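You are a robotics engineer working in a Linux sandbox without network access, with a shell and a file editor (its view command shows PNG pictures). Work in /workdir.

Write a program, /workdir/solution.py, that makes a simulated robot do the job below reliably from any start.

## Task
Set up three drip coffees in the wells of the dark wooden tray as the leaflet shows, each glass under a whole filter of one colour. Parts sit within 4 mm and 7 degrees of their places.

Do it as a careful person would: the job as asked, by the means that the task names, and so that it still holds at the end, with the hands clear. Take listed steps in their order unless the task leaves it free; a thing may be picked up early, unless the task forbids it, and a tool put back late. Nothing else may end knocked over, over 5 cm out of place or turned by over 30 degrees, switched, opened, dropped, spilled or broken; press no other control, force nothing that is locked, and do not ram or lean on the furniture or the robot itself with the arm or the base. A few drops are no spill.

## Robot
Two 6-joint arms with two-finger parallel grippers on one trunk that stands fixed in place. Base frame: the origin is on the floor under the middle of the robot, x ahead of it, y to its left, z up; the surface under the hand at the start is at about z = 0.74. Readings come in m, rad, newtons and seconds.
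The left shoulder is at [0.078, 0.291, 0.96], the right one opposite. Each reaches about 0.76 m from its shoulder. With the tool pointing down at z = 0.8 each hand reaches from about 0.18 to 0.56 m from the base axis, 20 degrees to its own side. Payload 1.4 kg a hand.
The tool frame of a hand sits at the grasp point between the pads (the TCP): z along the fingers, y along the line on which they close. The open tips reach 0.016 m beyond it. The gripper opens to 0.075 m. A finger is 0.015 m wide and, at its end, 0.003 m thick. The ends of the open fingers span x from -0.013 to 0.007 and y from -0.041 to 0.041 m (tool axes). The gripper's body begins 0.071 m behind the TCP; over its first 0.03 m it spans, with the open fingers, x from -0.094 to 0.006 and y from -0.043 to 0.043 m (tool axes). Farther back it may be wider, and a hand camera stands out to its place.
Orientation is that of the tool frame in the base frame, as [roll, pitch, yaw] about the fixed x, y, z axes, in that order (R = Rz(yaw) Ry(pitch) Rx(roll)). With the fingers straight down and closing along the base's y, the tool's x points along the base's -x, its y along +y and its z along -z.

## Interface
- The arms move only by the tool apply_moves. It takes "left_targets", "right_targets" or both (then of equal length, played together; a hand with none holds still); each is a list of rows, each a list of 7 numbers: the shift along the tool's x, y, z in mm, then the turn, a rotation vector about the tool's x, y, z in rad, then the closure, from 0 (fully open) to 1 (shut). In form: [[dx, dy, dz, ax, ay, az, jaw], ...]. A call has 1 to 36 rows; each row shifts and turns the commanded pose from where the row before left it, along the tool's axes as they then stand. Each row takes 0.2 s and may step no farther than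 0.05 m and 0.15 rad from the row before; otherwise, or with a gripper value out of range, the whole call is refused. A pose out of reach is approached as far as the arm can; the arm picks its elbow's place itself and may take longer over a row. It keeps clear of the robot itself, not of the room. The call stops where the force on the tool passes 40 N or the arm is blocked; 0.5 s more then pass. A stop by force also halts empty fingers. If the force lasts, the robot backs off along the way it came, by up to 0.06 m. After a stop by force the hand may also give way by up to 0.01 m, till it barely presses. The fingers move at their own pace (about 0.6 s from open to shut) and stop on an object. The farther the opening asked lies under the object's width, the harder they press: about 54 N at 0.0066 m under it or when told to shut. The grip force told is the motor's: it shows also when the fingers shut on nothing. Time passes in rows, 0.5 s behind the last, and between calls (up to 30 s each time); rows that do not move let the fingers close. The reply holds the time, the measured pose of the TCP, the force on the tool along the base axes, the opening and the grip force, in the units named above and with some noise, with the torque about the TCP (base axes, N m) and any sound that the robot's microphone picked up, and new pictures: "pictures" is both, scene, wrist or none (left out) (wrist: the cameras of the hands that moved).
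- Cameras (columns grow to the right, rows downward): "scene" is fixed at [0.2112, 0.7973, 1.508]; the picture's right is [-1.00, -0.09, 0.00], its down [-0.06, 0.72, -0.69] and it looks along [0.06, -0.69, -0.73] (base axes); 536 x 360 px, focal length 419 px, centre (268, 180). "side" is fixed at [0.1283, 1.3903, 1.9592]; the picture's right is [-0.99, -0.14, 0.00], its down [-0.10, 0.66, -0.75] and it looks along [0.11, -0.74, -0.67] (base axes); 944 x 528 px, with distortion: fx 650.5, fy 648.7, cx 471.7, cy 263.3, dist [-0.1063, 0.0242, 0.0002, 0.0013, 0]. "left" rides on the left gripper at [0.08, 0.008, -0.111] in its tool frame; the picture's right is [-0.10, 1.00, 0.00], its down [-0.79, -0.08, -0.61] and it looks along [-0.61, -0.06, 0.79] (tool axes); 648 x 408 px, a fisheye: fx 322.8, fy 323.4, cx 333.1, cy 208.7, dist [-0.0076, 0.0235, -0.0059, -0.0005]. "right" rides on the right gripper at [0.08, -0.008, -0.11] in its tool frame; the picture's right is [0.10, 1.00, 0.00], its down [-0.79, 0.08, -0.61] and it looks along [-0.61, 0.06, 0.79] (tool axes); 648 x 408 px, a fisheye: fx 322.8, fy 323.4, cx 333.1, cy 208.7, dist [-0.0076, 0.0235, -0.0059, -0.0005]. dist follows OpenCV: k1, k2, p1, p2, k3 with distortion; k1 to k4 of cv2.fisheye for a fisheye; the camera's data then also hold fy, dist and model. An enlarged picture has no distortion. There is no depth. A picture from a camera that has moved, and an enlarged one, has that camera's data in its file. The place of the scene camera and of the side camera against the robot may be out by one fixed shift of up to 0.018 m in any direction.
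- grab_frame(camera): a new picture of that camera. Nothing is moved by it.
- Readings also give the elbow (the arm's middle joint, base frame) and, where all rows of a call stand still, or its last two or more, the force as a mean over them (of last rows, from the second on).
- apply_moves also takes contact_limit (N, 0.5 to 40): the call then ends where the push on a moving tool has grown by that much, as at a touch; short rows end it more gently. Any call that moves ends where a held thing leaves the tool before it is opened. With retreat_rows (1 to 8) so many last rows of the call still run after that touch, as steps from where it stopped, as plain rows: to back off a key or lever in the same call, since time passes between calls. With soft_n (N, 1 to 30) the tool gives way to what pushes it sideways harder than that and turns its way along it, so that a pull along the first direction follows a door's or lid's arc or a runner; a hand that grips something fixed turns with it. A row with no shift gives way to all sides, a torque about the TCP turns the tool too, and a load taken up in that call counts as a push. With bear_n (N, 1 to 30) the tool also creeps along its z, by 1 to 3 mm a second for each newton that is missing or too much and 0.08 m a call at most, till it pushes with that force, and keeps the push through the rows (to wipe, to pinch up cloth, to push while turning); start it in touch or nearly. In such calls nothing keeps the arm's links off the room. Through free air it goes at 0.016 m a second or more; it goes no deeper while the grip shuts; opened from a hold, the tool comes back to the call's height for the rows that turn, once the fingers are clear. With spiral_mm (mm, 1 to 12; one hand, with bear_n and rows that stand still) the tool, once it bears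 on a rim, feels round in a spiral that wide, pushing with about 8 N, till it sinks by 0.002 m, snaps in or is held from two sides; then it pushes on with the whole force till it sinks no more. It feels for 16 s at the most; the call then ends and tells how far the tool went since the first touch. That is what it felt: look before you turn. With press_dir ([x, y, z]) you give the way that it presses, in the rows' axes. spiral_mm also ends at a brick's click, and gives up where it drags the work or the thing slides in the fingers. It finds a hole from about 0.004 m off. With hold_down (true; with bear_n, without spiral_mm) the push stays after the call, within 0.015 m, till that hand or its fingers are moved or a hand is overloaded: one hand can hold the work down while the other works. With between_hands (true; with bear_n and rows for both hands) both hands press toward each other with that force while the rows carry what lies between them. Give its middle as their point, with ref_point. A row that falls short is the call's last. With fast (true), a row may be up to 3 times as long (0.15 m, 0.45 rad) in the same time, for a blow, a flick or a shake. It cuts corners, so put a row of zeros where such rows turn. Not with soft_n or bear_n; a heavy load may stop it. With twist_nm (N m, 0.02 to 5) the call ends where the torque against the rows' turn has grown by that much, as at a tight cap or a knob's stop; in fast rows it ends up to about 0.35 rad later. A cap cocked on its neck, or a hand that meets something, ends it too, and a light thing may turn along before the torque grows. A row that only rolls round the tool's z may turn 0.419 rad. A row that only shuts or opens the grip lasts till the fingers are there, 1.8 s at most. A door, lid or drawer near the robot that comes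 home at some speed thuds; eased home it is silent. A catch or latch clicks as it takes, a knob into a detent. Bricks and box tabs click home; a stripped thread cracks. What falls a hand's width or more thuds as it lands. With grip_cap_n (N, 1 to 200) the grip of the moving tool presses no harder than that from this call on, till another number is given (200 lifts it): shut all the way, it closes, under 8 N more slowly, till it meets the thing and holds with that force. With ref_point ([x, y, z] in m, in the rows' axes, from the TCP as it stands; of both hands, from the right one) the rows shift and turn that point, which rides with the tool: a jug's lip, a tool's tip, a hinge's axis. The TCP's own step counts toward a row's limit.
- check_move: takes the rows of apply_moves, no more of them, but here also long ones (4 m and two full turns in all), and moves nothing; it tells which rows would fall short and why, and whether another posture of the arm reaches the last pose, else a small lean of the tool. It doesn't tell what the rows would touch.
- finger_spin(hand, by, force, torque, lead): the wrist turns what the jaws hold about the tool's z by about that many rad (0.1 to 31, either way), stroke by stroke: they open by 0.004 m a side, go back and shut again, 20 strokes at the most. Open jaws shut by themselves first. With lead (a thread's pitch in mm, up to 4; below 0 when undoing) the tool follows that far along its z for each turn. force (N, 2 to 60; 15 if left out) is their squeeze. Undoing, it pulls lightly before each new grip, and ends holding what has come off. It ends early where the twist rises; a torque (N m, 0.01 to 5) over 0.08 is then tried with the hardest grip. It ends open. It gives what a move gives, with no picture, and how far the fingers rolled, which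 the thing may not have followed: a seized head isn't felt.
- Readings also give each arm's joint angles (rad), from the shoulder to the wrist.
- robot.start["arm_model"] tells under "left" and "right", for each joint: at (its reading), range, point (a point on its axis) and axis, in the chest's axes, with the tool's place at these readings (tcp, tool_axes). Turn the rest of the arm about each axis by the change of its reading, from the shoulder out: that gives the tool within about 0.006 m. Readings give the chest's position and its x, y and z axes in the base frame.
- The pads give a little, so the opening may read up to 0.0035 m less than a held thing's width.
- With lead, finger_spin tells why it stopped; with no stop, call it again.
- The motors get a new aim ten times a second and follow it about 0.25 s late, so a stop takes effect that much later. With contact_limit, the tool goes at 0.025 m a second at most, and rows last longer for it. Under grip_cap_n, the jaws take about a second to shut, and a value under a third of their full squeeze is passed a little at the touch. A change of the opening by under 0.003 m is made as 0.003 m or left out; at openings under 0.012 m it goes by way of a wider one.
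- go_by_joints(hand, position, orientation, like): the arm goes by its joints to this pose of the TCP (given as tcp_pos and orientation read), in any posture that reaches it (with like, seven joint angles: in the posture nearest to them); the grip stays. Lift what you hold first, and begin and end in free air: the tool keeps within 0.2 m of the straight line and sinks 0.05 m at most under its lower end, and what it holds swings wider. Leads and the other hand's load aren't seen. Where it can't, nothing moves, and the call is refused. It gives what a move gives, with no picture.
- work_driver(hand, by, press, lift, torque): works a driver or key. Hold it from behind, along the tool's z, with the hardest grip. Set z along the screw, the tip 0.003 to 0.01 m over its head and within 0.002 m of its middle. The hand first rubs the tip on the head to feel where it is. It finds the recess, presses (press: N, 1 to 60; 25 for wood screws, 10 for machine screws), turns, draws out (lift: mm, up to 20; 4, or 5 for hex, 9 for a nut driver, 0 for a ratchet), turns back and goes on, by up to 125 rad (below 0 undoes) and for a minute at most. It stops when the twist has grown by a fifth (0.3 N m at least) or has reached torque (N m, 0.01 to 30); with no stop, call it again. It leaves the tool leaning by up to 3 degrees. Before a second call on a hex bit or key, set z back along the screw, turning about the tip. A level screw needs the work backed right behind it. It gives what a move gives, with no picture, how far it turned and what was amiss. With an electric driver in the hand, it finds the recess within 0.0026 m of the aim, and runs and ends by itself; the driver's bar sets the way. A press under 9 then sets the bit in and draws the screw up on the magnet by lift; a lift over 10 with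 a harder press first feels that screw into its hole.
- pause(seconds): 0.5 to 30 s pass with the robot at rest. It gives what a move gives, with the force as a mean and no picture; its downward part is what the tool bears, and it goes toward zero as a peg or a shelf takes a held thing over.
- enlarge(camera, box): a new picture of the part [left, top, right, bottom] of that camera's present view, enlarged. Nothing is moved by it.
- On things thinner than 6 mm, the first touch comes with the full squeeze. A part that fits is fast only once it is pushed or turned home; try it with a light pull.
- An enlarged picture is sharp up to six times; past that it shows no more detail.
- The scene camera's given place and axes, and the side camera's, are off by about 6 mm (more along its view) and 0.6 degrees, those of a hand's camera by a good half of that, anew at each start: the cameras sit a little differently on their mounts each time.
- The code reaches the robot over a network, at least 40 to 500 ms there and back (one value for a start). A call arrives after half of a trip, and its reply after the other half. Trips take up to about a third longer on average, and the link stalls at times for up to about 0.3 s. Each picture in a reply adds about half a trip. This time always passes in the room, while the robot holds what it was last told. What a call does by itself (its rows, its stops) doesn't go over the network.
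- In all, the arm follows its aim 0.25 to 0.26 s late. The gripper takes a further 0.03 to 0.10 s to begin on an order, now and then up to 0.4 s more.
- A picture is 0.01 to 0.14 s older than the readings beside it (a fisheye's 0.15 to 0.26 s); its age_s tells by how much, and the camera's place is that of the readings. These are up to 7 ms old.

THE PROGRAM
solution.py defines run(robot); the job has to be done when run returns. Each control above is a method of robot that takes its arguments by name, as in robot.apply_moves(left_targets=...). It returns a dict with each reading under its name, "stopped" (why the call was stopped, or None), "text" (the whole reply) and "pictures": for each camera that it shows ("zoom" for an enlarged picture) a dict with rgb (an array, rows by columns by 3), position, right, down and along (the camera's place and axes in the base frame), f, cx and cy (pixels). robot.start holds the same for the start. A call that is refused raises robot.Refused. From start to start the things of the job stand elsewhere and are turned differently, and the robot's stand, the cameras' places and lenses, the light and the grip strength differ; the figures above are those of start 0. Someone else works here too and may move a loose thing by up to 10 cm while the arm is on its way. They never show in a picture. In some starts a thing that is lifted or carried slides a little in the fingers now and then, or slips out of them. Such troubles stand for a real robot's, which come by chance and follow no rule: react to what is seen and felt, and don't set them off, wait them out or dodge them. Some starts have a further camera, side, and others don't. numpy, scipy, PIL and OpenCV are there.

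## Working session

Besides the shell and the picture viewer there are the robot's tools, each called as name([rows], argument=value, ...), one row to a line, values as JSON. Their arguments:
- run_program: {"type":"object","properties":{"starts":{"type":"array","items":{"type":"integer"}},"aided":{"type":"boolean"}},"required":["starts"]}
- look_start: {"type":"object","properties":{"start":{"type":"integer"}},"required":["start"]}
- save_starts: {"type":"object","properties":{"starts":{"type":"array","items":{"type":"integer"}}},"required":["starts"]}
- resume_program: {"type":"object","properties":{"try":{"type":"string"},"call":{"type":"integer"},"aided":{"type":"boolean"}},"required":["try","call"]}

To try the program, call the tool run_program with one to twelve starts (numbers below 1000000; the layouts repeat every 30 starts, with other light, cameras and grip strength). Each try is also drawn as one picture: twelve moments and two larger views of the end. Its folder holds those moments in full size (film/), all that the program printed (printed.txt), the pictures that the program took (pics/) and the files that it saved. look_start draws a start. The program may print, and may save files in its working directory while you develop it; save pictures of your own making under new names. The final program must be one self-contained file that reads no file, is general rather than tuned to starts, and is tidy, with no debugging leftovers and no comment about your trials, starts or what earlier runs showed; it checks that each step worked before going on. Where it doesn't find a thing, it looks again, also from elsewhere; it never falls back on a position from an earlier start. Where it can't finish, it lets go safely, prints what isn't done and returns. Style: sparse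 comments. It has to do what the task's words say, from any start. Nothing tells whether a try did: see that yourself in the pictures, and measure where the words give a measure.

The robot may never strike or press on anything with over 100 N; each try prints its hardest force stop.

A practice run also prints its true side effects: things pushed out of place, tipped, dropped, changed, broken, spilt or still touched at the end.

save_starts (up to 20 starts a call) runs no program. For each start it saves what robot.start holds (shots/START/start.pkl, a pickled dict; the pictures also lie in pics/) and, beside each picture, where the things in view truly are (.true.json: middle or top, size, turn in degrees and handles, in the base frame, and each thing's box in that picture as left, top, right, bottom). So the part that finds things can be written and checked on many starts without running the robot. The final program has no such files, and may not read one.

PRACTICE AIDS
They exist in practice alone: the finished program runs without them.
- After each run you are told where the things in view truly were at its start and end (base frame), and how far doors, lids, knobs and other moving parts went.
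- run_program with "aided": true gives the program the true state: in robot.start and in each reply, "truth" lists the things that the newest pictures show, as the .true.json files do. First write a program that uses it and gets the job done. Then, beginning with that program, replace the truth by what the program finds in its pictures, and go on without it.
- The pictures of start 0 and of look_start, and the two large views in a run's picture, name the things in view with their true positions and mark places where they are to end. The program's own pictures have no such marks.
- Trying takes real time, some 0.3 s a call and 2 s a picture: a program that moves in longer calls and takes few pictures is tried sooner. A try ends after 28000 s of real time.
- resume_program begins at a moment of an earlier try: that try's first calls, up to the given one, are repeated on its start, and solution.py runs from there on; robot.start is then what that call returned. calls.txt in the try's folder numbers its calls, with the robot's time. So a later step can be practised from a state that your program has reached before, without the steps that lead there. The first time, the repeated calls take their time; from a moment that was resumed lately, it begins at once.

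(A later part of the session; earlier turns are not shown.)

run_program(starts=[31,36,39,40,41,44,45,47,48,50,51,52], aided=true)

```text
start 31: the program ran to its end; ended at 1004 s after 811 calls; force stops 0; side effects: none; picture: runs/013_start31/film.png
truly, at the start (base frame, m): coffee tray middle [0.413, -0.046, 0.749], turned -91.0 degrees; coffee glass middle [0.332, 0.238, 0.779], turned 64.0 degrees; red filter plate middle [0.451, 0.421, 0.772], turned -92.0 degrees; red filter chamber middle [0.582, -0.238, 0.768], turned 79.0 degrees; red filter press middle [0.575, 0.008, 0.756], turned -167.0 degrees; red filter lid middle [0.286, -0.486, 0.754], turned 41.0 degrees; coffee glass middle [0.553, 0.287, 0.779], turned -23.0 degrees; gold filter plate middle [0.571, 0.416, 0.772], turned -92.0 degrees; gold filter chamber middle [0.533, -0.111, 0.768], turned -95.0 degrees; gold filter press middle [0.305, -0.114, 0.756], turned -24.0 degrees; gold filter lid middle [0.409, -0.305, 0.754], turned -71.0 degrees; coffee glass middle [0.585, 0.12, 0.779], turned 141.0 degrees; blue filter plate middle [0.331, 0.426, 0.772], turned -92.0 degrees; blue filter chamber middle [0.533, -0.352, 0.768], turned 79.0 degrees; blue filter press middle [0.282, -0.004, 0.756], turned -176.0 degrees; blue filter lid middle [0.409, -0.425, 0.754], turned -105.0 degrees
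truly, at the end (base frame, m): coffee tray middle [0.413, -0.046, 0.749], turned -91.0 degrees; coffee glass middle [0.415, 0.068, 0.79], turned 43.0 degrees; red filter plate middle [0.416, 0.068, 0.831], turned -145.0 degrees; red filter chamber middle [0.417, 0.069, 0.859], turned 130.0 degrees; red filter press middle [0.418, 0.068, 0.869], turned -147.0 degrees; red filter lid middle [0.286, -0.486, 0.754], turned 41.0 degrees; coffee glass middle [0.414, -0.046, 0.79], turned -67.0 degrees; gold filter plate middle [0.415, -0.046, 0.831], turned -150.0 degrees; gold filter chamber middle [0.415, -0.045, 0.859], turned -46.0 degrees; gold filter press middle [0.416, -0.045, 0.869], turned -26.0 degrees; gold filter lid middle [0.416, -0.044, 0.895], turned -35.0 degrees; coffee glass middle [0.412, -0.162, 0.79], turned 107.0 degrees; blue filter plate middle [0.412, -0.161, 0.831], turned 178.0 degrees; blue filter chamber middle [0.413, -0.159, 0.859], turned 107.0 degrees; blue filter press middle [0.414, -0.159, 0.869], turned 152.0 degrees; blue filter lid middle [0.413, -0.16, 0.895], turned -64.0 degrees
calls 811 sim 1004.2 real 760

start 36: the program ran to its end; ended at 598 s after 474 calls; force stops 0; side effects: none; picture: runs/013_start36/film.png
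truly, at the start (base frame, m): coffee tray middle [0.484, -0.055, 0.749], turned -91.0 degrees; coffee glass middle [0.599, 0.245, 0.779], turned 167.0 degrees; red filter plate middle [0.529, 0.345, 0.772], turned -81.0 degrees; red filter chamber middle [0.61, -0.085, 0.768], turned -179.0 degrees; red filter press middle [0.298, 0.019, 0.756], turned -55.0 degrees; red filter lid middle [0.615, -0.434, 0.754], turned -150.0 degrees; coffee glass middle [0.379, -0.008, 0.779], turned -3.0 degrees; gold filter plate middle [0.647, 0.363, 0.772], turned -81.0 degrees; gold filter chamber middle [0.351, -0.292, 0.768], turned -27.0 degrees; gold filter press middle [0.342, -0.1, 0.756], turned -44.0 degrees; gold filter lid middle [0.611, -0.322, 0.754], turned -118.0 degrees; coffee glass middle [0.612, 0.091, 0.779], turned 106.0 degrees; blue filter plate middle [0.41, 0.326, 0.772], turned -81.0 degrees; blue filter chamber middle [0.375, -0.395, 0.768], turned -139.0 degrees; blue filter press middle [0.361, 0.107, 0.756], turned -51.0 degrees; blue filter lid middle [0.475, -0.315, 0.754], turned -20.0 degrees
truly, at the end (base frame, m): coffee tray middle [0.484, -0.055, 0.749], turned -91.0 degrees; coffee glass middle [0.485, -0.056, 0.79], turned 132.0 degrees; red filter plate middle [0.486, 0.06, 0.831], turned -118.0 degrees; red filter chamber middle [0.61, -0.085, 0.768], turned -179.0 degrees; red filter press middle [0.298, 0.019, 0.756], turned -55.0 degrees; red filter lid middle [0.615, -0.434, 0.754], turned -150.0 degrees; coffee glass middle [0.486, 0.061, 0.79], turned 11.0 degrees; gold filter plate middle [0.485, -0.054, 0.831], turned -128.0 degrees; gold filter chamber middle [0.351, -0.292, 0.768], turned -27.0 degrees; gold filter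 press middle [0.342, -0.1, 0.756], turned -44.0 degrees; gold filter lid middle [0.611, -0.322, 0.754], turned -118.0 degrees; coffee glass middle [0.482, -0.172, 0.79], turned 78.0 degrees; blue filter plate middle [0.482, -0.172, 0.831], turned -138.0 degrees; blue filter chamber middle [0.375, -0.395, 0.768], turned -139.0 degrees; blue filter press middle [0.361, 0.107, 0.756], turned -51.0 degrees; blue filter lid middle [0.475, -0.315, 0.754], turned -20.0 degrees
calls 474 sim 597.8 real 553

start 39: the program ran to its end; ended at 470 s after 393 calls; force stops 1, the hardest at 40 N; side effects: none; picture: runs/013_start39/film.png
truly, at the start (base frame, m): coffee tray middle [0.513, 0.028, 0.749], turned 69.0 degrees; coffee glass middle [0.313, 0.278, 0.779], turned 175.0 degrees; red filter plate middle [0.561, 0.43, 0.772], turned -81.0 degrees; red filter chamber middle [0.411, -0.346, 0.768], turned 120.0 degrees; red filter press middle [0.331, -0.051, 0.756], turned 137.0 degrees; red filter lid middle [0.549, -0.222, 0.754], turned 31.0 degrees; coffee glass middle [0.413, 0.306, 0.779], turned 80.0 degrees; gold filter plate middle [0.68, 0.449, 0.772], turned -81.0 degrees; gold filter chamber middle [0.435, -0.217, 0.768], turned -164.0 degrees; gold filter press middle [0.341, -0.213, 0.756], turned 163.0 degrees; gold filter lid middle [0.48, -0.453, 0.754], turned 30.0 degrees; coffee glass middle [0.576, 0.323, 0.779], turned -25.0 degrees; blue filter plate middle [0.443, 0.411, 0.772], turned -81.0 degrees; blue filter chamber middle [0.692, -0.271, 0.768], turned -46.0 degrees; blue filter press middle [0.332, 0.107, 0.756], turned -76.0 degrees; blue filter lid middle [0.593, -0.491, 0.754], turned -145.0 degrees
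truly, at the end (base frame, m): coffee tray middle [0.513, 0.028, 0.749], turned 69.0 degrees; coffee glass middle [0.473, -0.08, 0.79], turned -177.0 degrees; red filter plate middle [0.554, 0.134, 0.831], turned -115.0 degrees; red filter chamber middle [0.411, -0.346, 0.768], turned 120.0 degrees; red filter press middle [0.331, -0.051, 0.756], turned 137.0 degrees; red filter lid middle [0.549, -0.222, 0.754], turned 31.0 degrees; coffee glass middle [0.555, 0.134, 0.79], turned 60.0 degrees; gold filter plate middle [0.514, 0.029, 0.831], turned -122.0 degrees; gold filter chamber middle [0.515, 0.03, 0.859], turned -140.0 degrees; gold filter press middle [0.341, -0.213, 0.756], turned 163.0 degrees; gold filter lid middle [0.48, -0.453, 0.754], turned 30.0 degrees; coffee glass middle [0.514, 0.028, 0.79], turned -59.0 degrees; blue filter plate middle [0.472, -0.081, 0.831], turned -142.0 degrees; blue filter chamber middle [0.78, -0.255, 0.768], turned -38.0 degrees; blue filter press middle [0.332, 0.107, 0.756], turned -76.0 degrees; blue filter lid middle [0.593, -0.491, 0.754], turned -145.0 degrees
Stopped: the right arm stopped: stopped in row 2 (right hand): the force on the tool passed its limit at 40 N (the readings are from after the stop); the commanded pose is now the measured one
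calls 393 sim 470.2 real 456

start 40: the program ran to its end; ended at 1217 s after 910 calls; force stops 0; side effects: none; picture: runs/013_start40/film.png
truly, at the start (base frame, m): coffee tray middle [0.533, -0.019, 0.749], turned 98.0 degrees; coffee glass middle [0.367, 0.071, 0.779], turned -85.0 degrees; red filter plate middle [0.498, 0.393, 0.772], turned -98.0 degrees; red filter chamber middle [0.661, -0.324, 0.768], turned 8.0 degrees; red filter press middle [0.405, -0.139, 0.756], turned 67.0 degrees; red filter lid middle [0.305, -0.295, 0.754], turned -159.0 degrees; coffee glass middle [0.367, 0.188, 0.779], turned -100.0 degrees; gold filter plate middle [0.617, 0.377, 0.772], turned -98.0 degrees; gold filter chamber middle [0.268, -0.198, 0.768], turned -156.0 degrees; gold filter press middle [0.357, -0.017, 0.756], turned 164.0 degrees; gold filter lid middle [0.478, -0.465, 0.754], turned 167.0 degrees; coffee glass middle [0.526, 0.242, 0.779], turned -2.0 degrees; blue filter plate middle [0.379, 0.409, 0.772], turned -98.0 degrees; blue filter chamber middle [0.352, -0.415, 0.768], turned -23.0 degrees; blue filter press middle [0.271, 0.05, 0.756], turned 147.0 degrees; blue filter lid middle [0.473, -0.294, 0.754], turned -95.0 degrees
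truly, at the end (base frame, m): coffee tray middle [0.533, -0.019, 0.749], turned 98.0 degrees; coffee glass middle [0.548, -0.133, 0.79], turned -117.0 degrees; red filter plate middle [0.517, 0.094, 0.831], turned -135.0 degrees; red filter chamber middle [0.519, 0.094, 0.859], turned 50.0 degrees; red filter press middle [0.519, 0.095, 0.869], turned 95.0 degrees; red filter lid middle [0.518, 0.095, 0.895], turned -115.0 degrees; coffee glass middle [0.517, 0.094, 0.79], turned -104.0 degrees; gold filter plate middle [0.536, -0.019, 0.831], turned -142.0 degrees; gold filter chamber middle [0.537, -0.018, 0.859], turned 171.0 degrees; gold filter press middle [0.538, -0.018, 0.869], turned 149.0 degrees; gold filter lid middle [0.537, -0.017, 0.895], turned -141.0 degrees; coffee glass middle [0.535, -0.02, 0.79], turned -29.0 degrees; blue filter plate middle [0.548, -0.133, 0.831], turned -179.0 degrees; blue filter chamber middle [0.549, -0.132, 0.859], turned 17.0 degrees; blue filter press middle [0.549, -0.132, 0.869], turned 95.0 degrees; blue filter lid middle [0.548, -0.132, 0.895], turned -77.0 degrees
calls 910 sim 1216.5 real 840

start 41: the program ran to its end; ended at 1041 s after 869 calls; force stops 0; side effects: none; picture: runs/013_start41/film.png
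truly, at the start (base frame, m): coffee tray middle [0.43, -0.05, 0.749], turned -90.0 degrees; coffee glass middle [0.577, 0.063, 0.779], turned -102.0 degrees; red filter plate middle [0.417, 0.385, 0.772], turned -79.0 degrees; red filter chamber middle [0.526, -0.318, 0.768], turned -6.0 degrees; red filter press middle [0.234, -0.25, 0.756], turned 52.0 degrees; red filter lid middle [0.321, -0.509, 0.754], turned -32.0 degrees; coffee glass middle [0.403, 0.201, 0.779], turned 57.0 degrees; gold filter plate middle [0.534, 0.407, 0.772], turned -79.0 degrees; gold filter chamber middle [0.623, -0.448, 0.768], turned -6.0 degrees; gold filter press middle [0.558, -0.182, 0.756], turned -96.0 degrees; gold filter lid middle [0.3, -0.372, 0.754], turned 37.0 degrees; coffee glass middle [0.551, 0.237, 0.779], turned -36.0 degrees; blue filter plate middle [0.299, 0.363, 0.772], turned -79.0 degrees; blue filter chamber middle [0.632, -0.258, 0.768], turned 101.0 degrees; blue filter press middle [0.277, -0.147, 0.756], turned 65.0 degrees; blue filter lid middle [0.452, -0.485, 0.754], turned -82.0 degrees
truly, at the end (base frame, m): coffee tray middle [0.43, -0.05, 0.749], turned -90.0 degrees; coffee glass middle [0.429, -0.166, 0.79], turned -129.0 degrees; red filter plate middle [0.431, 0.065, 0.831], turned -122.0 degrees; red filter chamber middle [0.431, 0.065, 0.859], turned 41.0 degrees; red filter press middle [0.431, 0.066, 0.869], turned 104.0 degrees; red filter lid middle [0.431, 0.065, 0.895], turned 52.0 degrees; coffee glass middle [0.43, 0.065, 0.79], turned 40.0 degrees; gold filter plate middle [0.43, -0.05, 0.831], turned -136.0 degrees; gold filter chamber middle [0.431, -0.049, 0.859], turned 44.0 degrees; gold filter press middle [0.431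, -0.048, 0.869], turned -142.0 degrees; gold filter lid middle [0.431, -0.049, 0.895], turned 111.0 degrees; coffee glass middle [0.429, -0.05, 0.79], turned -84.0 degrees; blue filter plate middle [0.429, -0.166, 0.831], turned 180.0 degrees; blue filter chamber middle [0.429, -0.166, 0.859], turned 117.0 degrees; blue filter press middle [0.428, -0.166, 0.869], turned 27.0 degrees; blue filter lid middle [0.428, -0.166, 0.895], turned -36.0 degrees
The gold press is hard to make out in the fingers.
calls 869 sim 1041.4 real 765

start 44: the program ran to its end; ended at 1190 s after 823 calls; force stops 0; side effects: none; picture: runs/013_start44/film.png
truly, at the start (base frame, m): coffee tray middle [0.48, -0.05, 0.749], turned -90.0 degrees; coffee glass middle [0.481, 0.202, 0.779], turned -40.0 degrees; red filter plate middle [0.527, 0.375, 0.772], turned -82.0 degrees; red filter chamber middle [0.364, -0.209, 0.768], turned 173.0 degrees; red filter press middle [0.331, -0.088, 0.756], turned -122.0 degrees; red filter lid middle [0.607, -0.287, 0.754], turned 33.0 degrees; coffee glass middle [0.623, -0.053, 0.779], turned 174.0 degrees; gold filter plate middle [0.645, 0.392, 0.772], turned -82.0 degrees; gold filter chamber middle [0.474, -0.48, 0.768], turned -125.0 degrees; gold filter press middle [0.376, -0.371, 0.756], turned 90.0 degrees; gold filter lid middle [0.345, -0.465, 0.754], turned 135.0 degrees; coffee glass middle [0.624, 0.176, 0.779], turned -127.0 degrees; blue filter plate middle [0.408, 0.357, 0.772], turned -82.0 degrees; blue filter chamber middle [0.452, -0.297, 0.768], turned -168.0 degrees; blue filter press middle [0.331, 0.104, 0.756], turned -94.0 degrees; blue filter lid middle [0.59, -0.399, 0.754], turned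 63.0 degrees
truly, at the end (base frame, m): coffee tray middle [0.48, -0.05, 0.749], turned -90.0 degrees; coffee glass middle [0.478, 0.066, 0.79], turned -56.0 degrees; red filter plate middle [0.478, 0.067, 0.831], turned -120.0 degrees; red filter chamber middle [0.479, 0.068, 0.859], turned -163.0 degrees; red filter press middle [0.48, 0.068, 0.869], turned -96.0 degrees; red filter lid middle [0.479, 0.068, 0.895], turned 72.0 degrees; coffee glass middle [0.478, -0.166, 0.79], turned 169.0 degrees; gold filter plate middle [0.481, -0.049, 0.831], turned -129.0 degrees; gold filter chamber middle [0.482, -0.048, 0.859], turned -72.0 degrees; gold filter press middle [0.483, -0.047, 0.869], turned 133.0 degrees; gold filter lid middle [0.481, -0.047, 0.895], turned -165.0 degrees; coffee glass middle [0.481, -0.05, 0.79], turned -155.0 degrees; blue filter plate middle [0.478, -0.166, 0.831], turned -138.0 degrees; blue filter chamber middle [0.477, -0.166, 0.859], turned -146.0 degrees; blue filter press middle [0.478, -0.165, 0.869], turned -132.0 degrees; blue filter lid middle [0.476, -0.166, 0.895], turned 79.0 degrees
The gold press is hard to make out in the fingers.
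calls 823 sim 1189.7 real 809

start 45: the program ran to its end; ended at 1251 s after 950 calls; force stops 0; side effects: none; picture: runs/013_start45/film.png
truly, at the start (base frame, m): coffee tray middle [0.449, -0.055, 0.749], turned -91.0 degrees; coffee glass middle [0.39, 0.2, 0.779], turned 91.0 degrees; red filter plate middle [0.424, 0.331, 0.772], turned -95.0 degrees; red filter chamber middle [0.717, -0.28, 0.768], turned 6.0 degrees; red filter press middle [0.294, -0.222, 0.756], turned -161.0 degrees; red filter lid middle [0.378, -0.291, 0.754], turned 99.0 degrees; coffee glass middle [0.394, 0.473, 0.779], turned 106.0 degrees; gold filter plate middle [0.544, 0.322, 0.772], turned -95.0 degrees; gold filter chamber middle [0.581, -0.177, 0.768], turned -121.0 degrees; gold filter press middle [0.29, -0.048, 0.756], turned -104.0 degrees; gold filter lid middle [0.438, -0.479, 0.754], turned 171.0 degrees; coffee glass middle [0.584, 0.105, 0.779], turned -121.0 degrees; blue filter plate middle [0.305, 0.341, 0.772], turned -95.0 degrees; blue filter chamber middle [0.577, 0.002, 0.768], turned -48.0 degrees; blue filter press middle [0.299, 0.166, 0.756], turned 144.0 degrees; blue filter lid middle [0.606, -0.301, 0.754], turned 108.0 degrees
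truly, at the end (base frame, m): coffee tray middle [0.449, -0.055, 0.749], turned -91.0 degrees; coffee glass middle [0.449, -0.054, 0.79], turned 65.0 degrees; red filter plate middle [0.452, 0.06, 0.831], turned -131.0 degrees; red filter chamber middle [0.453, 0.059, 0.859], turned 46.0 degrees; red filter press middle [0.454, 0.058, 0.869], turned -127.0 degrees; red filter lid middle [0.453, 0.059, 0.895], turned 141.0 degrees; coffee glass middle [0.451, 0.06, 0.79], turned 47.0 degrees; gold filter plate middle [0.45, -0.055, 0.831], turned -139.0 degrees; gold filter chamber middle [0.45, -0.054, 0.859], turned -91.0 degrees; gold filter press middle [0.45, -0.055, 0.869], turned -119.0 degrees; gold filter lid middle [0.449, -0.054, 0.895], turned -132.0 degrees; coffee glass middle [0.447, -0.17, 0.794], turned -149.0 degrees; blue filter plate middle [0.454, -0.177, 0.834], turned 170.0 degrees; blue filter chamber middle [0.459, -0.182, 0.861], turned -95.0 degrees; blue filter press middle [0.471, -0.102, 0.774], turned 83.0 degrees; blue filter lid middle [0.318, -0.105, 0.754], turned 177.0 degrees
calls 950 sim 1251.3 real 855

start 47: the program ran to its end; ended at 1078 s after 668 calls; force stops 0; side effects: none; picture: runs/013_start47/film.png
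truly, at the start (base frame, m): coffee tray middle [0.421, 0.189, 0.749], turned -82.0 degrees; coffee glass middle [0.317, 0.551, 0.779], turned -13.0 degrees; red filter plate middle [0.432, 0.443, 0.772], turned -87.0 degrees; red filter chamber middle [0.482, -0.121, 0.768], turned 113.0 degrees; red filter press middle [0.289, 0.031, 0.756], turned 48.0 degrees; red filter lid middle [0.352, -0.347, 0.754], turned 129.0 degrees; coffee glass middle [0.568, 0.246, 0.779], turned 174.0 degrees; gold filter plate middle [0.551, 0.448, 0.772], turned -87.0 degrees; gold filter chamber middle [0.318, -0.204, 0.768], turned -90.0 degrees; gold filter press middle [0.253, -0.122, 0.756], turned 140.0 degrees; gold filter lid middle [0.5, -0.253, 0.754], turned 88.0 degrees; coffee glass middle [0.57, 0.118, 0.779], turned 158.0 degrees; blue filter plate middle [0.312, 0.437, 0.772], turned -87.0 degrees; blue filter chamber middle [0.514, -0.36, 0.768], turned 176.0 degrees; blue filter press middle [0.258, 0.141, 0.756], turned -74.0 degrees; blue filter lid middle [0.573, -0.032, 0.754], turned 79.0 degrees
truly, at the end (base frame, m): coffee tray middle [0.421, 0.189, 0.749], turned -82.0 degrees; coffee glass middle [0.317, 0.551, 0.779], turned -13.0 degrees; red filter plate middle [0.404, 0.303, 0.831], turned -108.0 degrees; red filter chamber middle [0.405, 0.304, 0.859], turned 159.0 degrees; red filter press middle [0.405, 0.304, 0.869], turned 99.0 degrees; red filter lid middle [0.404, 0.304, 0.895], turned -126.0 degrees; coffee glass middle [0.405, 0.303, 0.79], turned -179.0 degrees; gold filter plate middle [0.42, 0.19, 0.831], turned -123.0 degrees; gold filter chamber middle [0.422, 0.19, 0.859], turned -44.0 degrees; gold filter press middle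 [0.422, 0.191, 0.869], turned -170.0 degrees; gold filter lid middle [0.421, 0.19, 0.895], turned 135.0 degrees; coffee glass middle [0.421, 0.189, 0.79], turned 149.0 degrees; blue filter plate middle [0.312, 0.437, 0.772], turned -87.0 degrees; blue filter chamber middle [0.514, -0.36, 0.768], turned 176.0 degrees; blue filter press middle [0.258, 0.141, 0.756], turned -74.0 degrees; blue filter lid middle [0.573, -0.032, 0.754], turned 79.0 degrees
calls 668 sim 1078.0 real 720

start 48: the program ran to its end; ended at 815 s after 564 calls; force stops 0; side effects: none; picture: runs/013_start48/film.png
truly, at the start (base frame, m): coffee tray middle [0.534, -0.06, 0.749], turned 66.0 degrees; coffee glass middle [0.338, 0.243, 0.779], turned 102.0 degrees; red filter plate middle [0.56, 0.332, 0.772], turned -86.0 degrees; red filter chamber middle [0.557, -0.306, 0.768], turned 69.0 degrees; red filter press middle [0.331, -0.066, 0.756], turned 177.0 degrees; red filter lid middle [0.377, -0.522, 0.754], turned -98.0 degrees; coffee glass middle [0.436, 0.176, 0.779], turned 176.0 degrees; gold filter plate middle [0.68, 0.34, 0.772], turned -86.0 degrees; gold filter chamber middle [0.295, -0.337, 0.768], turned -60.0 degrees; gold filter press middle [0.334, 0.033, 0.756], turned 41.0 degrees; gold filter lid middle [0.467, -0.426, 0.754], turned -72.0 degrees; coffee glass middle [0.594, 0.222, 0.779], turned -123.0 degrees; blue filter plate middle [0.44, 0.323, 0.772], turned -86.0 degrees; blue filter chamber middle [0.434, -0.327, 0.768], turned 111.0 degrees; blue filter press middle [0.353, 0.122, 0.756], turned -117.0 degrees; blue filter lid middle [0.531, -0.522, 0.754], turned 15.0 degrees
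truly, at the end (base frame, m): coffee tray middle [0.534, -0.06, 0.749], turned 66.0 degrees; coffee glass middle [0.311, 0.325, 0.779], turned 102.0 degrees; red filter plate middle [0.581, 0.046, 0.831], turned -117.0 degrees; red filter chamber middle [0.538, -0.319, 0.768], turned 63.0 degrees; red filter press middle [0.331, -0.066, 0.756], turned 177.0 degrees; red filter lid middle [0.377, -0.522, 0.754], turned -98.0 degrees; coffee glass middle [0.58, 0.046, 0.79], turned 168.0 degrees; gold filter plate middle [0.533, -0.058, 0.831], turned -131.0 degrees; gold filter chamber middle [0.534, -0.056, 0.859], turned 13.0 degrees; gold filter press middle [0.334, 0.033, 0.756], turned 41.0 degrees; gold filter lid middle [0.467, -0.426, 0.754], turned -72.0 degrees; coffee glass middle [0.533, -0.059, 0.79], turned -153.0 degrees; blue filter plate middle [0.44, 0.323, 0.772], turned -86.0 degrees; blue filter chamber middle [0.434, -0.327, 0.768], turned 111.0 degrees; blue filter press middle [0.353, 0.122, 0.756], turned -117.0 degrees; blue filter lid middle [0.531, -0.522, 0.754], turned 15.0 degrees
Stopped: the right arm stopped: stopped in row 4 (right hand): the held thing left the tool; the commanded pose is now the measured one
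calls 564 sim 815.0 real 636

start 50: the program ran to its end; ended at 630 s after 497 calls; force stops 0; side effects: none; picture: runs/013_start50/film.png
truly, at the start (base frame, m): coffee tray middle [0.489, 0.041, 0.749], turned -91.0 degrees; coffee glass middle [0.289, 0.287, 0.779], turned -33.0 degrees; red filter plate middle [0.532, 0.433, 0.772], turned -81.0 degrees; red filter chamber middle [0.505, -0.347, 0.768], turned 177.0 degrees; red filter press middle [0.375, 0.085, 0.756], turned 122.0 degrees; red filter lid middle [0.469, -0.215, 0.754], turned -17.0 degrees; coffee glass middle [0.354, 0.561, 0.779], turned -93.0 degrees; gold filter plate middle [0.651, 0.452, 0.772], turned -81.0 degrees; gold filter chamber middle [0.608, -0.122, 0.768], turned -32.0 degrees; gold filter press middle [0.338, -0.058, 0.756], turned 93.0 degrees; gold filter lid middle [0.395, -0.41, 0.754], turned 38.0 degrees; coffee glass middle [0.554, 0.292, 0.779], turned 98.0 degrees; blue filter plate middle [0.414, 0.415, 0.772], turned -81.0 degrees; blue filter chamber middle [0.721, -0.289, 0.768], turned 13.0 degrees; blue filter press middle [0.46, 0.287, 0.756], turned 51.0 degrees; blue filter lid middle [0.578, -0.242, 0.754], turned 102.0 degrees
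truly, at the end (base frame, m): coffee tray middle [0.489, 0.041, 0.749], turned -91.0 degrees; coffee glass middle [0.487, -0.075, 0.79], turned -14.0 degrees; red filter plate middle [0.49, 0.156, 0.831], turned -118.0 degrees; red filter chamber middle [0.49, 0.157, 0.859], turned -128.0 degrees; red filter press middle [0.375, 0.085, 0.756], turned 122.0 degrees; red filter lid middle [0.469, -0.215, 0.754], turned -17.0 degrees; coffee glass middle [0.491, 0.156, 0.79], turned -154.0 degrees; gold filter plate middle [0.491, 0.041, 0.831], turned -121.0 degrees; gold filter chamber middle [0.49, 0.041, 0.859], turned -7.0 degrees; gold filter press middle [0.338, -0.058, 0.756], turned 93.0 degrees; gold filter lid middle [0.395, -0.41, 0.754], turned 38.0 degrees; coffee glass middle [0.49, 0.041, 0.79], turned 67.0 degrees; blue filter plate middle [0.487, -0.074, 0.831], turned -141.0 degrees; blue filter chamber middle [0.721, -0.289, 0.768], turned 13.0 degrees; blue filter press middle [0.46, 0.287, 0.756], turned 51.0 degrees; blue filter lid middle [0.578, -0.242, 0.754], turned 102.0 degrees
Stopped: the fingers do not get down to the blue chamber
calls 497 sim 629.9 real 527

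start 51: the program ran to its end; ended at 195 s after 125 calls; force stops 0; side effects: none; picture: runs/013_start51/film.png
truly, at the start (base frame, m): coffee tray middle [0.415, -0.018, 0.749], turned 81.0 degrees; coffee glass middle [0.305, 0.218, 0.779], turned 175.0 degrees; red filter plate middle [0.507, 0.345, 0.772], turned -94.0 degrees; red filter chamber middle [0.278, -0.479, 0.768], turned 151.0 degrees; red filter press middle [0.272, -0.022, 0.756], turned 29.0 degrees; red filter lid middle [0.445, -0.295, 0.754], turned -117.0 degrees; coffee glass middle [0.478, 0.24, 0.779], turned 102.0 degrees; gold filter plate middle [0.627, 0.337, 0.772], turned -94.0 degrees; gold filter chamber middle [0.265, -0.181, 0.768], turned 98.0 degrees; gold filter press middle [0.323, -0.387, 0.756], turned 43.0 degrees; gold filter lid middle [0.489, -0.452, 0.754], turned 62.0 degrees; coffee glass middle [0.574, 0.144, 0.779], turned 164.0 degrees; blue filter plate middle [0.387, 0.354, 0.772], turned -94.0 degrees; blue filter chamber middle [0.291, -0.292, 0.768], turned 61.0 degrees; blue filter press middle [0.259, 0.065, 0.756], turned -32.0 degrees; blue filter lid middle [0.591, -0.453, 0.754], turned -137.0 degrees
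truly, at the end (base frame, m): coffee tray middle [0.415, -0.018, 0.749], turned 81.0 degrees; coffee glass middle [0.439, 0.203, 0.768], turned 110.0 degrees; red filter plate middle [0.507, 0.346, 0.772], turned -94.0 degrees; red filter chamber middle [0.278, -0.479, 0.768], turned 151.0 degrees; red filter press middle [0.272, -0.022, 0.756], turned 29.0 degrees; red filter lid middle [0.445, -0.295, 0.754], turned -117.0 degrees; coffee glass middle [0.431, 0.096, 0.79], turned 82.0 degrees; gold filter plate middle [0.627, 0.337, 0.772], turned -94.0 degrees; gold filter chamber middle [0.265, -0.181, 0.768], turned 98.0 degrees; gold filter press middle [0.323, -0.387, 0.756], turned 43.0 degrees; gold filter lid middle [0.489, -0.452, 0.754], turned 62.0 degrees; coffee glass middle [0.574, 0.144, 0.779], turned 164.0 degrees; blue filter plate middle [0.396, 0.369, 0.772], turned -83.0 degrees; blue filter chamber middle [0.291, -0.292, 0.768], turned 61.0 degrees; blue filter press middle [0.259, 0.065, 0.756], turned -32.0 degrees; blue filter lid middle [0.591, -0.453, 0.754], turned -137.0 degrees
Stopped: the left arm stopped: stopped in row 6 (left hand): the held thing left the tool; the commanded pose is now the measured one
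calls 125 sim 195.1 real 274

start 52: the program ran to its end; ended at 1044 s after 869 calls; force stops 0; side effects: none; picture: runs/013_start52/film.png
truly, at the start (base frame, m): coffee tray middle [0.48, 0.05, 0.749], turned -90.0 degrees; coffee glass middle [0.605, 0.35, 0.779], turned -82.0 degrees; red filter plate middle [0.56, 0.453, 0.772], turned -94.0 degrees; red filter chamber middle [0.334, -0.384, 0.768], turned 7.0 degrees; red filter press middle [0.383, 0.031, 0.756], turned -177.0 degrees; red filter lid middle [0.343, -0.203, 0.754], turned 117.0 degrees; coffee glass middle [0.397, 0.33, 0.779], turned -165.0 degrees; gold filter plate middle [0.68, 0.445, 0.772], turned -94.0 degrees; gold filter chamber middle [0.453, -0.432, 0.768], turned -33.0 degrees; gold filter press middle [0.314, 0.146, 0.756], turned -114.0 degrees; gold filter lid middle [0.595, -0.083, 0.754], turned 106.0 degrees; coffee glass middle [0.619, 0.16, 0.779], turned -132.0 degrees; blue filter plate middle [0.441, 0.461, 0.772], turned -94.0 degrees; blue filter chamber middle [0.723, -0.203, 0.768], turned 117.0 degrees; blue filter press middle [0.313, -0.091, 0.756], turned 59.0 degrees; blue filter lid middle [0.574, -0.287, 0.754], turned 105.0 degrees
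truly, at the end (base frame, m): coffee tray middle [0.48, 0.05, 0.749], turned -90.0 degrees; coffee glass middle [0.48, 0.051, 0.79], turned -120.0 degrees; red filter plate middle [0.479, 0.165, 0.831], turned -129.0 degrees; red filter chamber middle [0.479, 0.165, 0.859], turned 97.0 degrees; red filter press middle [0.48, 0.166, 0.869], turned -131.0 degrees; red filter lid middle [0.343, -0.203, 0.754], turned 117.0 degrees; coffee glass middle [0.48, 0.165, 0.79], turned 171.0 degrees; gold filter plate middle [0.481, 0.05, 0.831], turned -140.0 degrees; gold filter chamber middle [0.482, 0.051, 0.859], turned 27.0 degrees; gold filter press middle [0.483, 0.051, 0.869], turned -114.0 degrees; gold filter lid middle [0.595, -0.083, 0.754], turned 106.0 degrees; coffee glass middle [0.48, -0.065, 0.79], turned -160.0 degrees; blue filter plate middle [0.481, -0.066, 0.831], turned -158.0 degrees; blue filter chamber middle [0.482, -0.068, 0.859], turned 138.0 degrees; blue filter press middle [0.482, -0.067, 0.869], turned 48.0 degrees; blue filter lid middle [0.482, -0.068, 0.895], turned 133.0 degrees
Stopped: the fingers do not get down to the red lid
calls 869 sim 1044.0 real 760
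```

```bash
cd /workdir; for s in 31 36 39 47 48; do echo "== $s"; grep -n "missing\|SOUND\|STOP\|grip False\|lower False\|picked False\|spot \[" runs/013_start$s/log.txt | cut -c1-170; tail -7 runs/013_start$s/log.txt | cut -c1-150; done
```

```text
== 31
33:  51    86 missing
334: 658   774   lower False 28 off [ 1.6 -1.2  1.0] turn [-0.5 -0.8 -0.2]
412: 786   945  picked False open 38.1
413: 786   945 PICK red lid right tilt 1.0 cost 5.0 slot None spot [0.4 0.2 0.7]
423: 810   997  picked False open 37.8
 794   968   look 136 r f665 
 798   975   look 137 r f359 
 801   980   look 138 r f359 
 804   987   look 139 r f359 
 807   992   look 140 r f359 
 810   997   look 141 r f359 rli
 810   997  picked False open 37.8
== 36
33:  51    82 missing
182: 352   426  picked False open 75.1
189: 363   442  picked False open 75.1
196: 374   456  picked False open 75.1
203: 385   472  picked False open 75.1
210: 396   487  picked False open 75.1
217: 407   502  picked False open 75.1
224: 418   517  picked False open 75.1
231: 429   532  picked False open 75.1
238: 440   547  picked False open 75.1
245: 451   562  picked False open 75.1
252: 462   578  picked False open 75.1
259: 473   593  picked False open 75.1
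 462   578 PICK gold chamber right tilt 0.3 cost 0.0 slot 1 spot None
 466   584      fit gch q0.85 s1.00 d[-0.6  0.1  0.8] lean0.1
 466   584   look 103 r f359 bch gpr bli gpl cgl wtr gli
 469   588      fit gch q0.82 s1.00 d[-0.8  0.0  0.9] lean0.1
 469   588   look 104 r f916 bli
 473   593   look 105 r f359 bch bli gpr gpl cgl wtr gli rpl cgl gch
 473   593  picked False open 75.1
== 39
33:  51    81 missing
204: 391   463 STOPPED stopped in row 2 (right hand): the force on the tool passed its limit at 40 N (the readings are from after the stop); the commanded pose is now the
 382   450  placed gold chamber truth (array([515.0,  30.0, 831.0]), 0) true rel [1.0 1.0 8.0] est rel [2.3 2.1 7.7]
 382   450 PICK blue chamber right tilt 0.6 cost 1.6 slot 2 spot None
 386   457      fit bch q0.90 s1.00 d[ 7.7 -4.4  1.9] lean0.7
 386   457   look 77 r f359 bch
 389   461      fit bch None
 389   461   look 78 r f917 
 391   463 STOPPED stopped in row 2 (right hand): the force on the tool passed its limit at 40 N (the readings are from after the stop); the commanded
== 47
48: 101   241 missing clear glass
246: 509   819 PICK red lid right tilt 0.3 cost 0.0 slot None spot [ 0.3 -0.0  0.7]
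 658  1057      fit gch q0.77 s0.57 d[ 0.0 -1.0  0.1] lean0.6
 658  1057      fit gpl q0.69 s0.45 d[ 0.6  1.4 -0.6] lean0.7
 658  1057   look 118 r f855 gch gpl rli
 663  1064   lower True 5 off [0.7 0.2 0.2] turn [-0.0 -0.2  0.0]
 667  1069   look 119 r f897 rli rpl
 667  1069      fit gli q0.50 s1.00 d[0.7 0.5 0.5] lean0.4
 667  1069  placed gold lid truth (array([421.0, 190.0, 881.0]), 0) true rel [-1.0  0.0 50.0] est rel [ 0.8  0.8 49.9]
== 48
36:  60   121 missing
75: 161   237   lower False 20 off [-4.7  2.6  8.4] turn [ 0.8  1.1 -0.2]
85: 183   273  picked False open 75.0
96: 208   319  picked False open 75.0
107: 231   357  picked False open 75.0
114: 242   374  picked False open 75.0
125: 265   412  picked False open 75.0
136: 288   449  picked False open 75.0
147: 311   487  picked False open 75.0
158: 334   524  picked False open 75.0
169: 357   562  picked False open 75.0
180: 380   600  picked False open 75.0
256: 535   774 PICK red chamber right tilt 0.3 cost 1.1 slot None spot [0.4 0.1 0.7]
267: 562   809 STOPPED stopped in row 4 (right hand): the held thing left the tool; the commanded pose is now the measured one
 542   789   look 127 r f887 rch
 545   791      fit rch q0.87 s1.00 d[-0.2 -0.0 -0.5] lean0.2
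 545   791   look 128 r f838 rch
 557   801   lower True 12 off [-0.5 -0.1  0.1] turn [-0.0  0.2  0.1]
 561   806      grip True [11.7  0.2 50.8] lean 1.1 axis [-17.0  -0.3]
 561   806  picked True open 57.5
 562   809 STOPPED stopped in row 4 (right hand): the held thing left the tool; the commanded pose is now the measured one
```

```bash
cd /workdir; for s in 40 41 44 45 50 51 52; do echo "== $s"; grep -n "missing\|SOUND\|STOP\|grip False\|lower False\|picked False\|spot \[" runs/013_start$s/log.txt | cut -c1-170; done; for s in 50 51 52; do  tail -9 runs/013_start$s/log.txt | cut -c1-150; done
```

```text
== 40
33:  51    87 missing
58: 109   187  picked False open 75.0
85: 171   265  picked False open 75.0
157: 330   447 PICK blue plate left tilt 0.3 cost 0.0 slot None spot [0.3 0.1 0.7]
256: 514   675  picked False open 75.0
345: 687   900  picked False open 35.8
354: 701   920  picked False open 35.8
363: 715   939  picked False open 35.8
424: 806  1061  picked False open 37.8
== 41
33:  51    85 missing
36:  56   118  picked False open 75.1
290: 597   719      grip False [ 7.2 -0.1 34.6] lean 0.6 axis [-16.9   0.2]
== 44
33:  51    97 missing
36:  56   132  picked False open 74.9
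207: 407   612  picked False open 74.9
327: 646   944      grip False [11.2 -0.1 37.1] lean 0.1 axis [-22.4   0.1]
342: 686   992   lower False 26 off [0.7 0.8 1.2] turn [ 0.3 -0.6  0.1]
== 45
33:  51    92 missing
92: 189   283   lower False 23 off [-2.6  3.4  9.1] turn [ 1.0  0.8 -0.1]
95: 229   322   lower False 38 off [ 3.3 -4.1  3.7] turn [-1.0 -0.8  0.1]
163: 362   489      grip False [13.5 -0.5 20.9] lean 0.5 axis [-43.2   0.5]
166: 384   511   lower False 22 off [ 2.1 -1.6 12.6] turn [-0.9 -0.7  0.1]
213: 499   657   lower False 31 off [ 2.4  1.1 16.0] turn [ 0.3 -1.0 -0.0]
217: 516   675   lower False 15 off [ 3.4  2.0 15.6] turn [ 0.5 -1.1 -0.1]
222: 520   680 PICK red chamber right tilt 0.8 cost 1.6 slot None spot [0.4 0.2 0.7]
239: 579   753   lower False 26 off [2.3 3.7 2.3] turn [ 1.2 -0.7 -0.0]
319: 739   968   lower False 20 off [ 1.9  0.3 39.7] turn [ 0.5 -1.1 -0.0]
407: 897  1179   lower False 14 off [ 1.3  1.0 10.1] turn [ 0.2 -0.8  0.1]
== 50
33:  51    86 missing
195: 416   519   lower False 34 off [2.1 2.5 5.1] turn [ 0.8 -0.9  0.1]
232: 496   622   lower False 17 off [ -5.1  -0.0 -12.6] turn [-0.0  1.6  0.1]
== 51
33:  51    85 missing
64: 123   190 STOPPED stopped in row 6 (left hand): the held thing left the tool; the commanded pose is now the measured one
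== 52
33:  51    86 missing
216: 476   587   lower False 31 off [2.3 1.6 2.5] turn [ 0.4 -0.5 -0.0]
221: 480   592 PICK blue chamber right tilt 0.8 cost 1.7 slot None spot [ 0.5 -0.2  0.7]
319: 692   833   lower False 42 off [ 1.8 -1.1  1.4] turn [-0.4 -0.7 -0.3]
390: 867  1034   lower False 42 off [ 1.1 -2.1  4.7] turn [-0.8 -0.4  0.0]
 469   584  placed red chamber truth (array([490.0, 157.0, 831.0]), 0) true rel [0.0 1.0 8.0] est rel [-0.6  0.6  7.6]
 469   584 PICK blue chamber right tilt 0.7 cost 3.8 slot 2 spot None
 473   593      fit bch q0.95 s1.00 d[ 4.3 -1.7 -0.1] lean0.3
 473   593   look 84 r f359 bch
 476   597      fit bch q0.88 s1.00 d[ 0.6  0.3 -0.6] lean0.3
 476   597   look 85 r f898 bch
 479   600      fit bch q0.90 s1.00 d[-0.6  0.8  0.2] lean0.2
 479   600   look 86 r f847 bch
 496   622   lower False 17 off [ -5.1  -0.0 -12.6] turn [-0.0  1.6  0.1]
 105   169   look 35 l f359 cgl bpl bpr cgl rpl rpr wtr cgl gpl
 108   173      fit cgl q0.65 s1.00 d[ 0.3 -0.3 -0.4] lean0.2
 108   173   look 36 l f884 cgl
 111   176      fit cgl q0.59 s1.00 d[-0.2 -0.1 -0.1] lean0.2
 111   176   look 37 l f793 cgl
 118   183   lower True 7 off [-0.8  0.3 -0.0] turn [-0.0  0.1 -0.0]
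 122   187      grip True [17.7  0.3 70.9] lean 1.0 axis [-17.2  -0.2]
 122   187  picked True open 61.2
 123   190 STOPPED stopped in row 6 (left hand): the held thing left the tool; the commanded pose is now the measured one
 813   971  placed blue lid truth (array([482.0, -68.0, 881.0]), 0) true rel [ 0.0  0.0 50.0] est rel [ 1.1 -0.3 49.9]
 813   971 PICK red lid left tilt 0.4 cost 0.3 slot 0 spot None
 819   990      fit rli q0.91 s1.00 d[-0.0 -1.5  3.8] lean1.4
 819   990   look 126 l f359 rli
 822   993      fit rli q0.73 s1.00 d[-0.5  1.5  1.7] lean1.2
 822   993   look 127 l f940 rli
 825   996      fit rli q0.66 s0.94 d[0.5 0.8 1.3] lean0.9
 825   996   look 128 l f918 rli
 867  1034   lower False 42 off [ 1.1 -2.1  4.7] turn [-0.8 -0.4  0.0]
```

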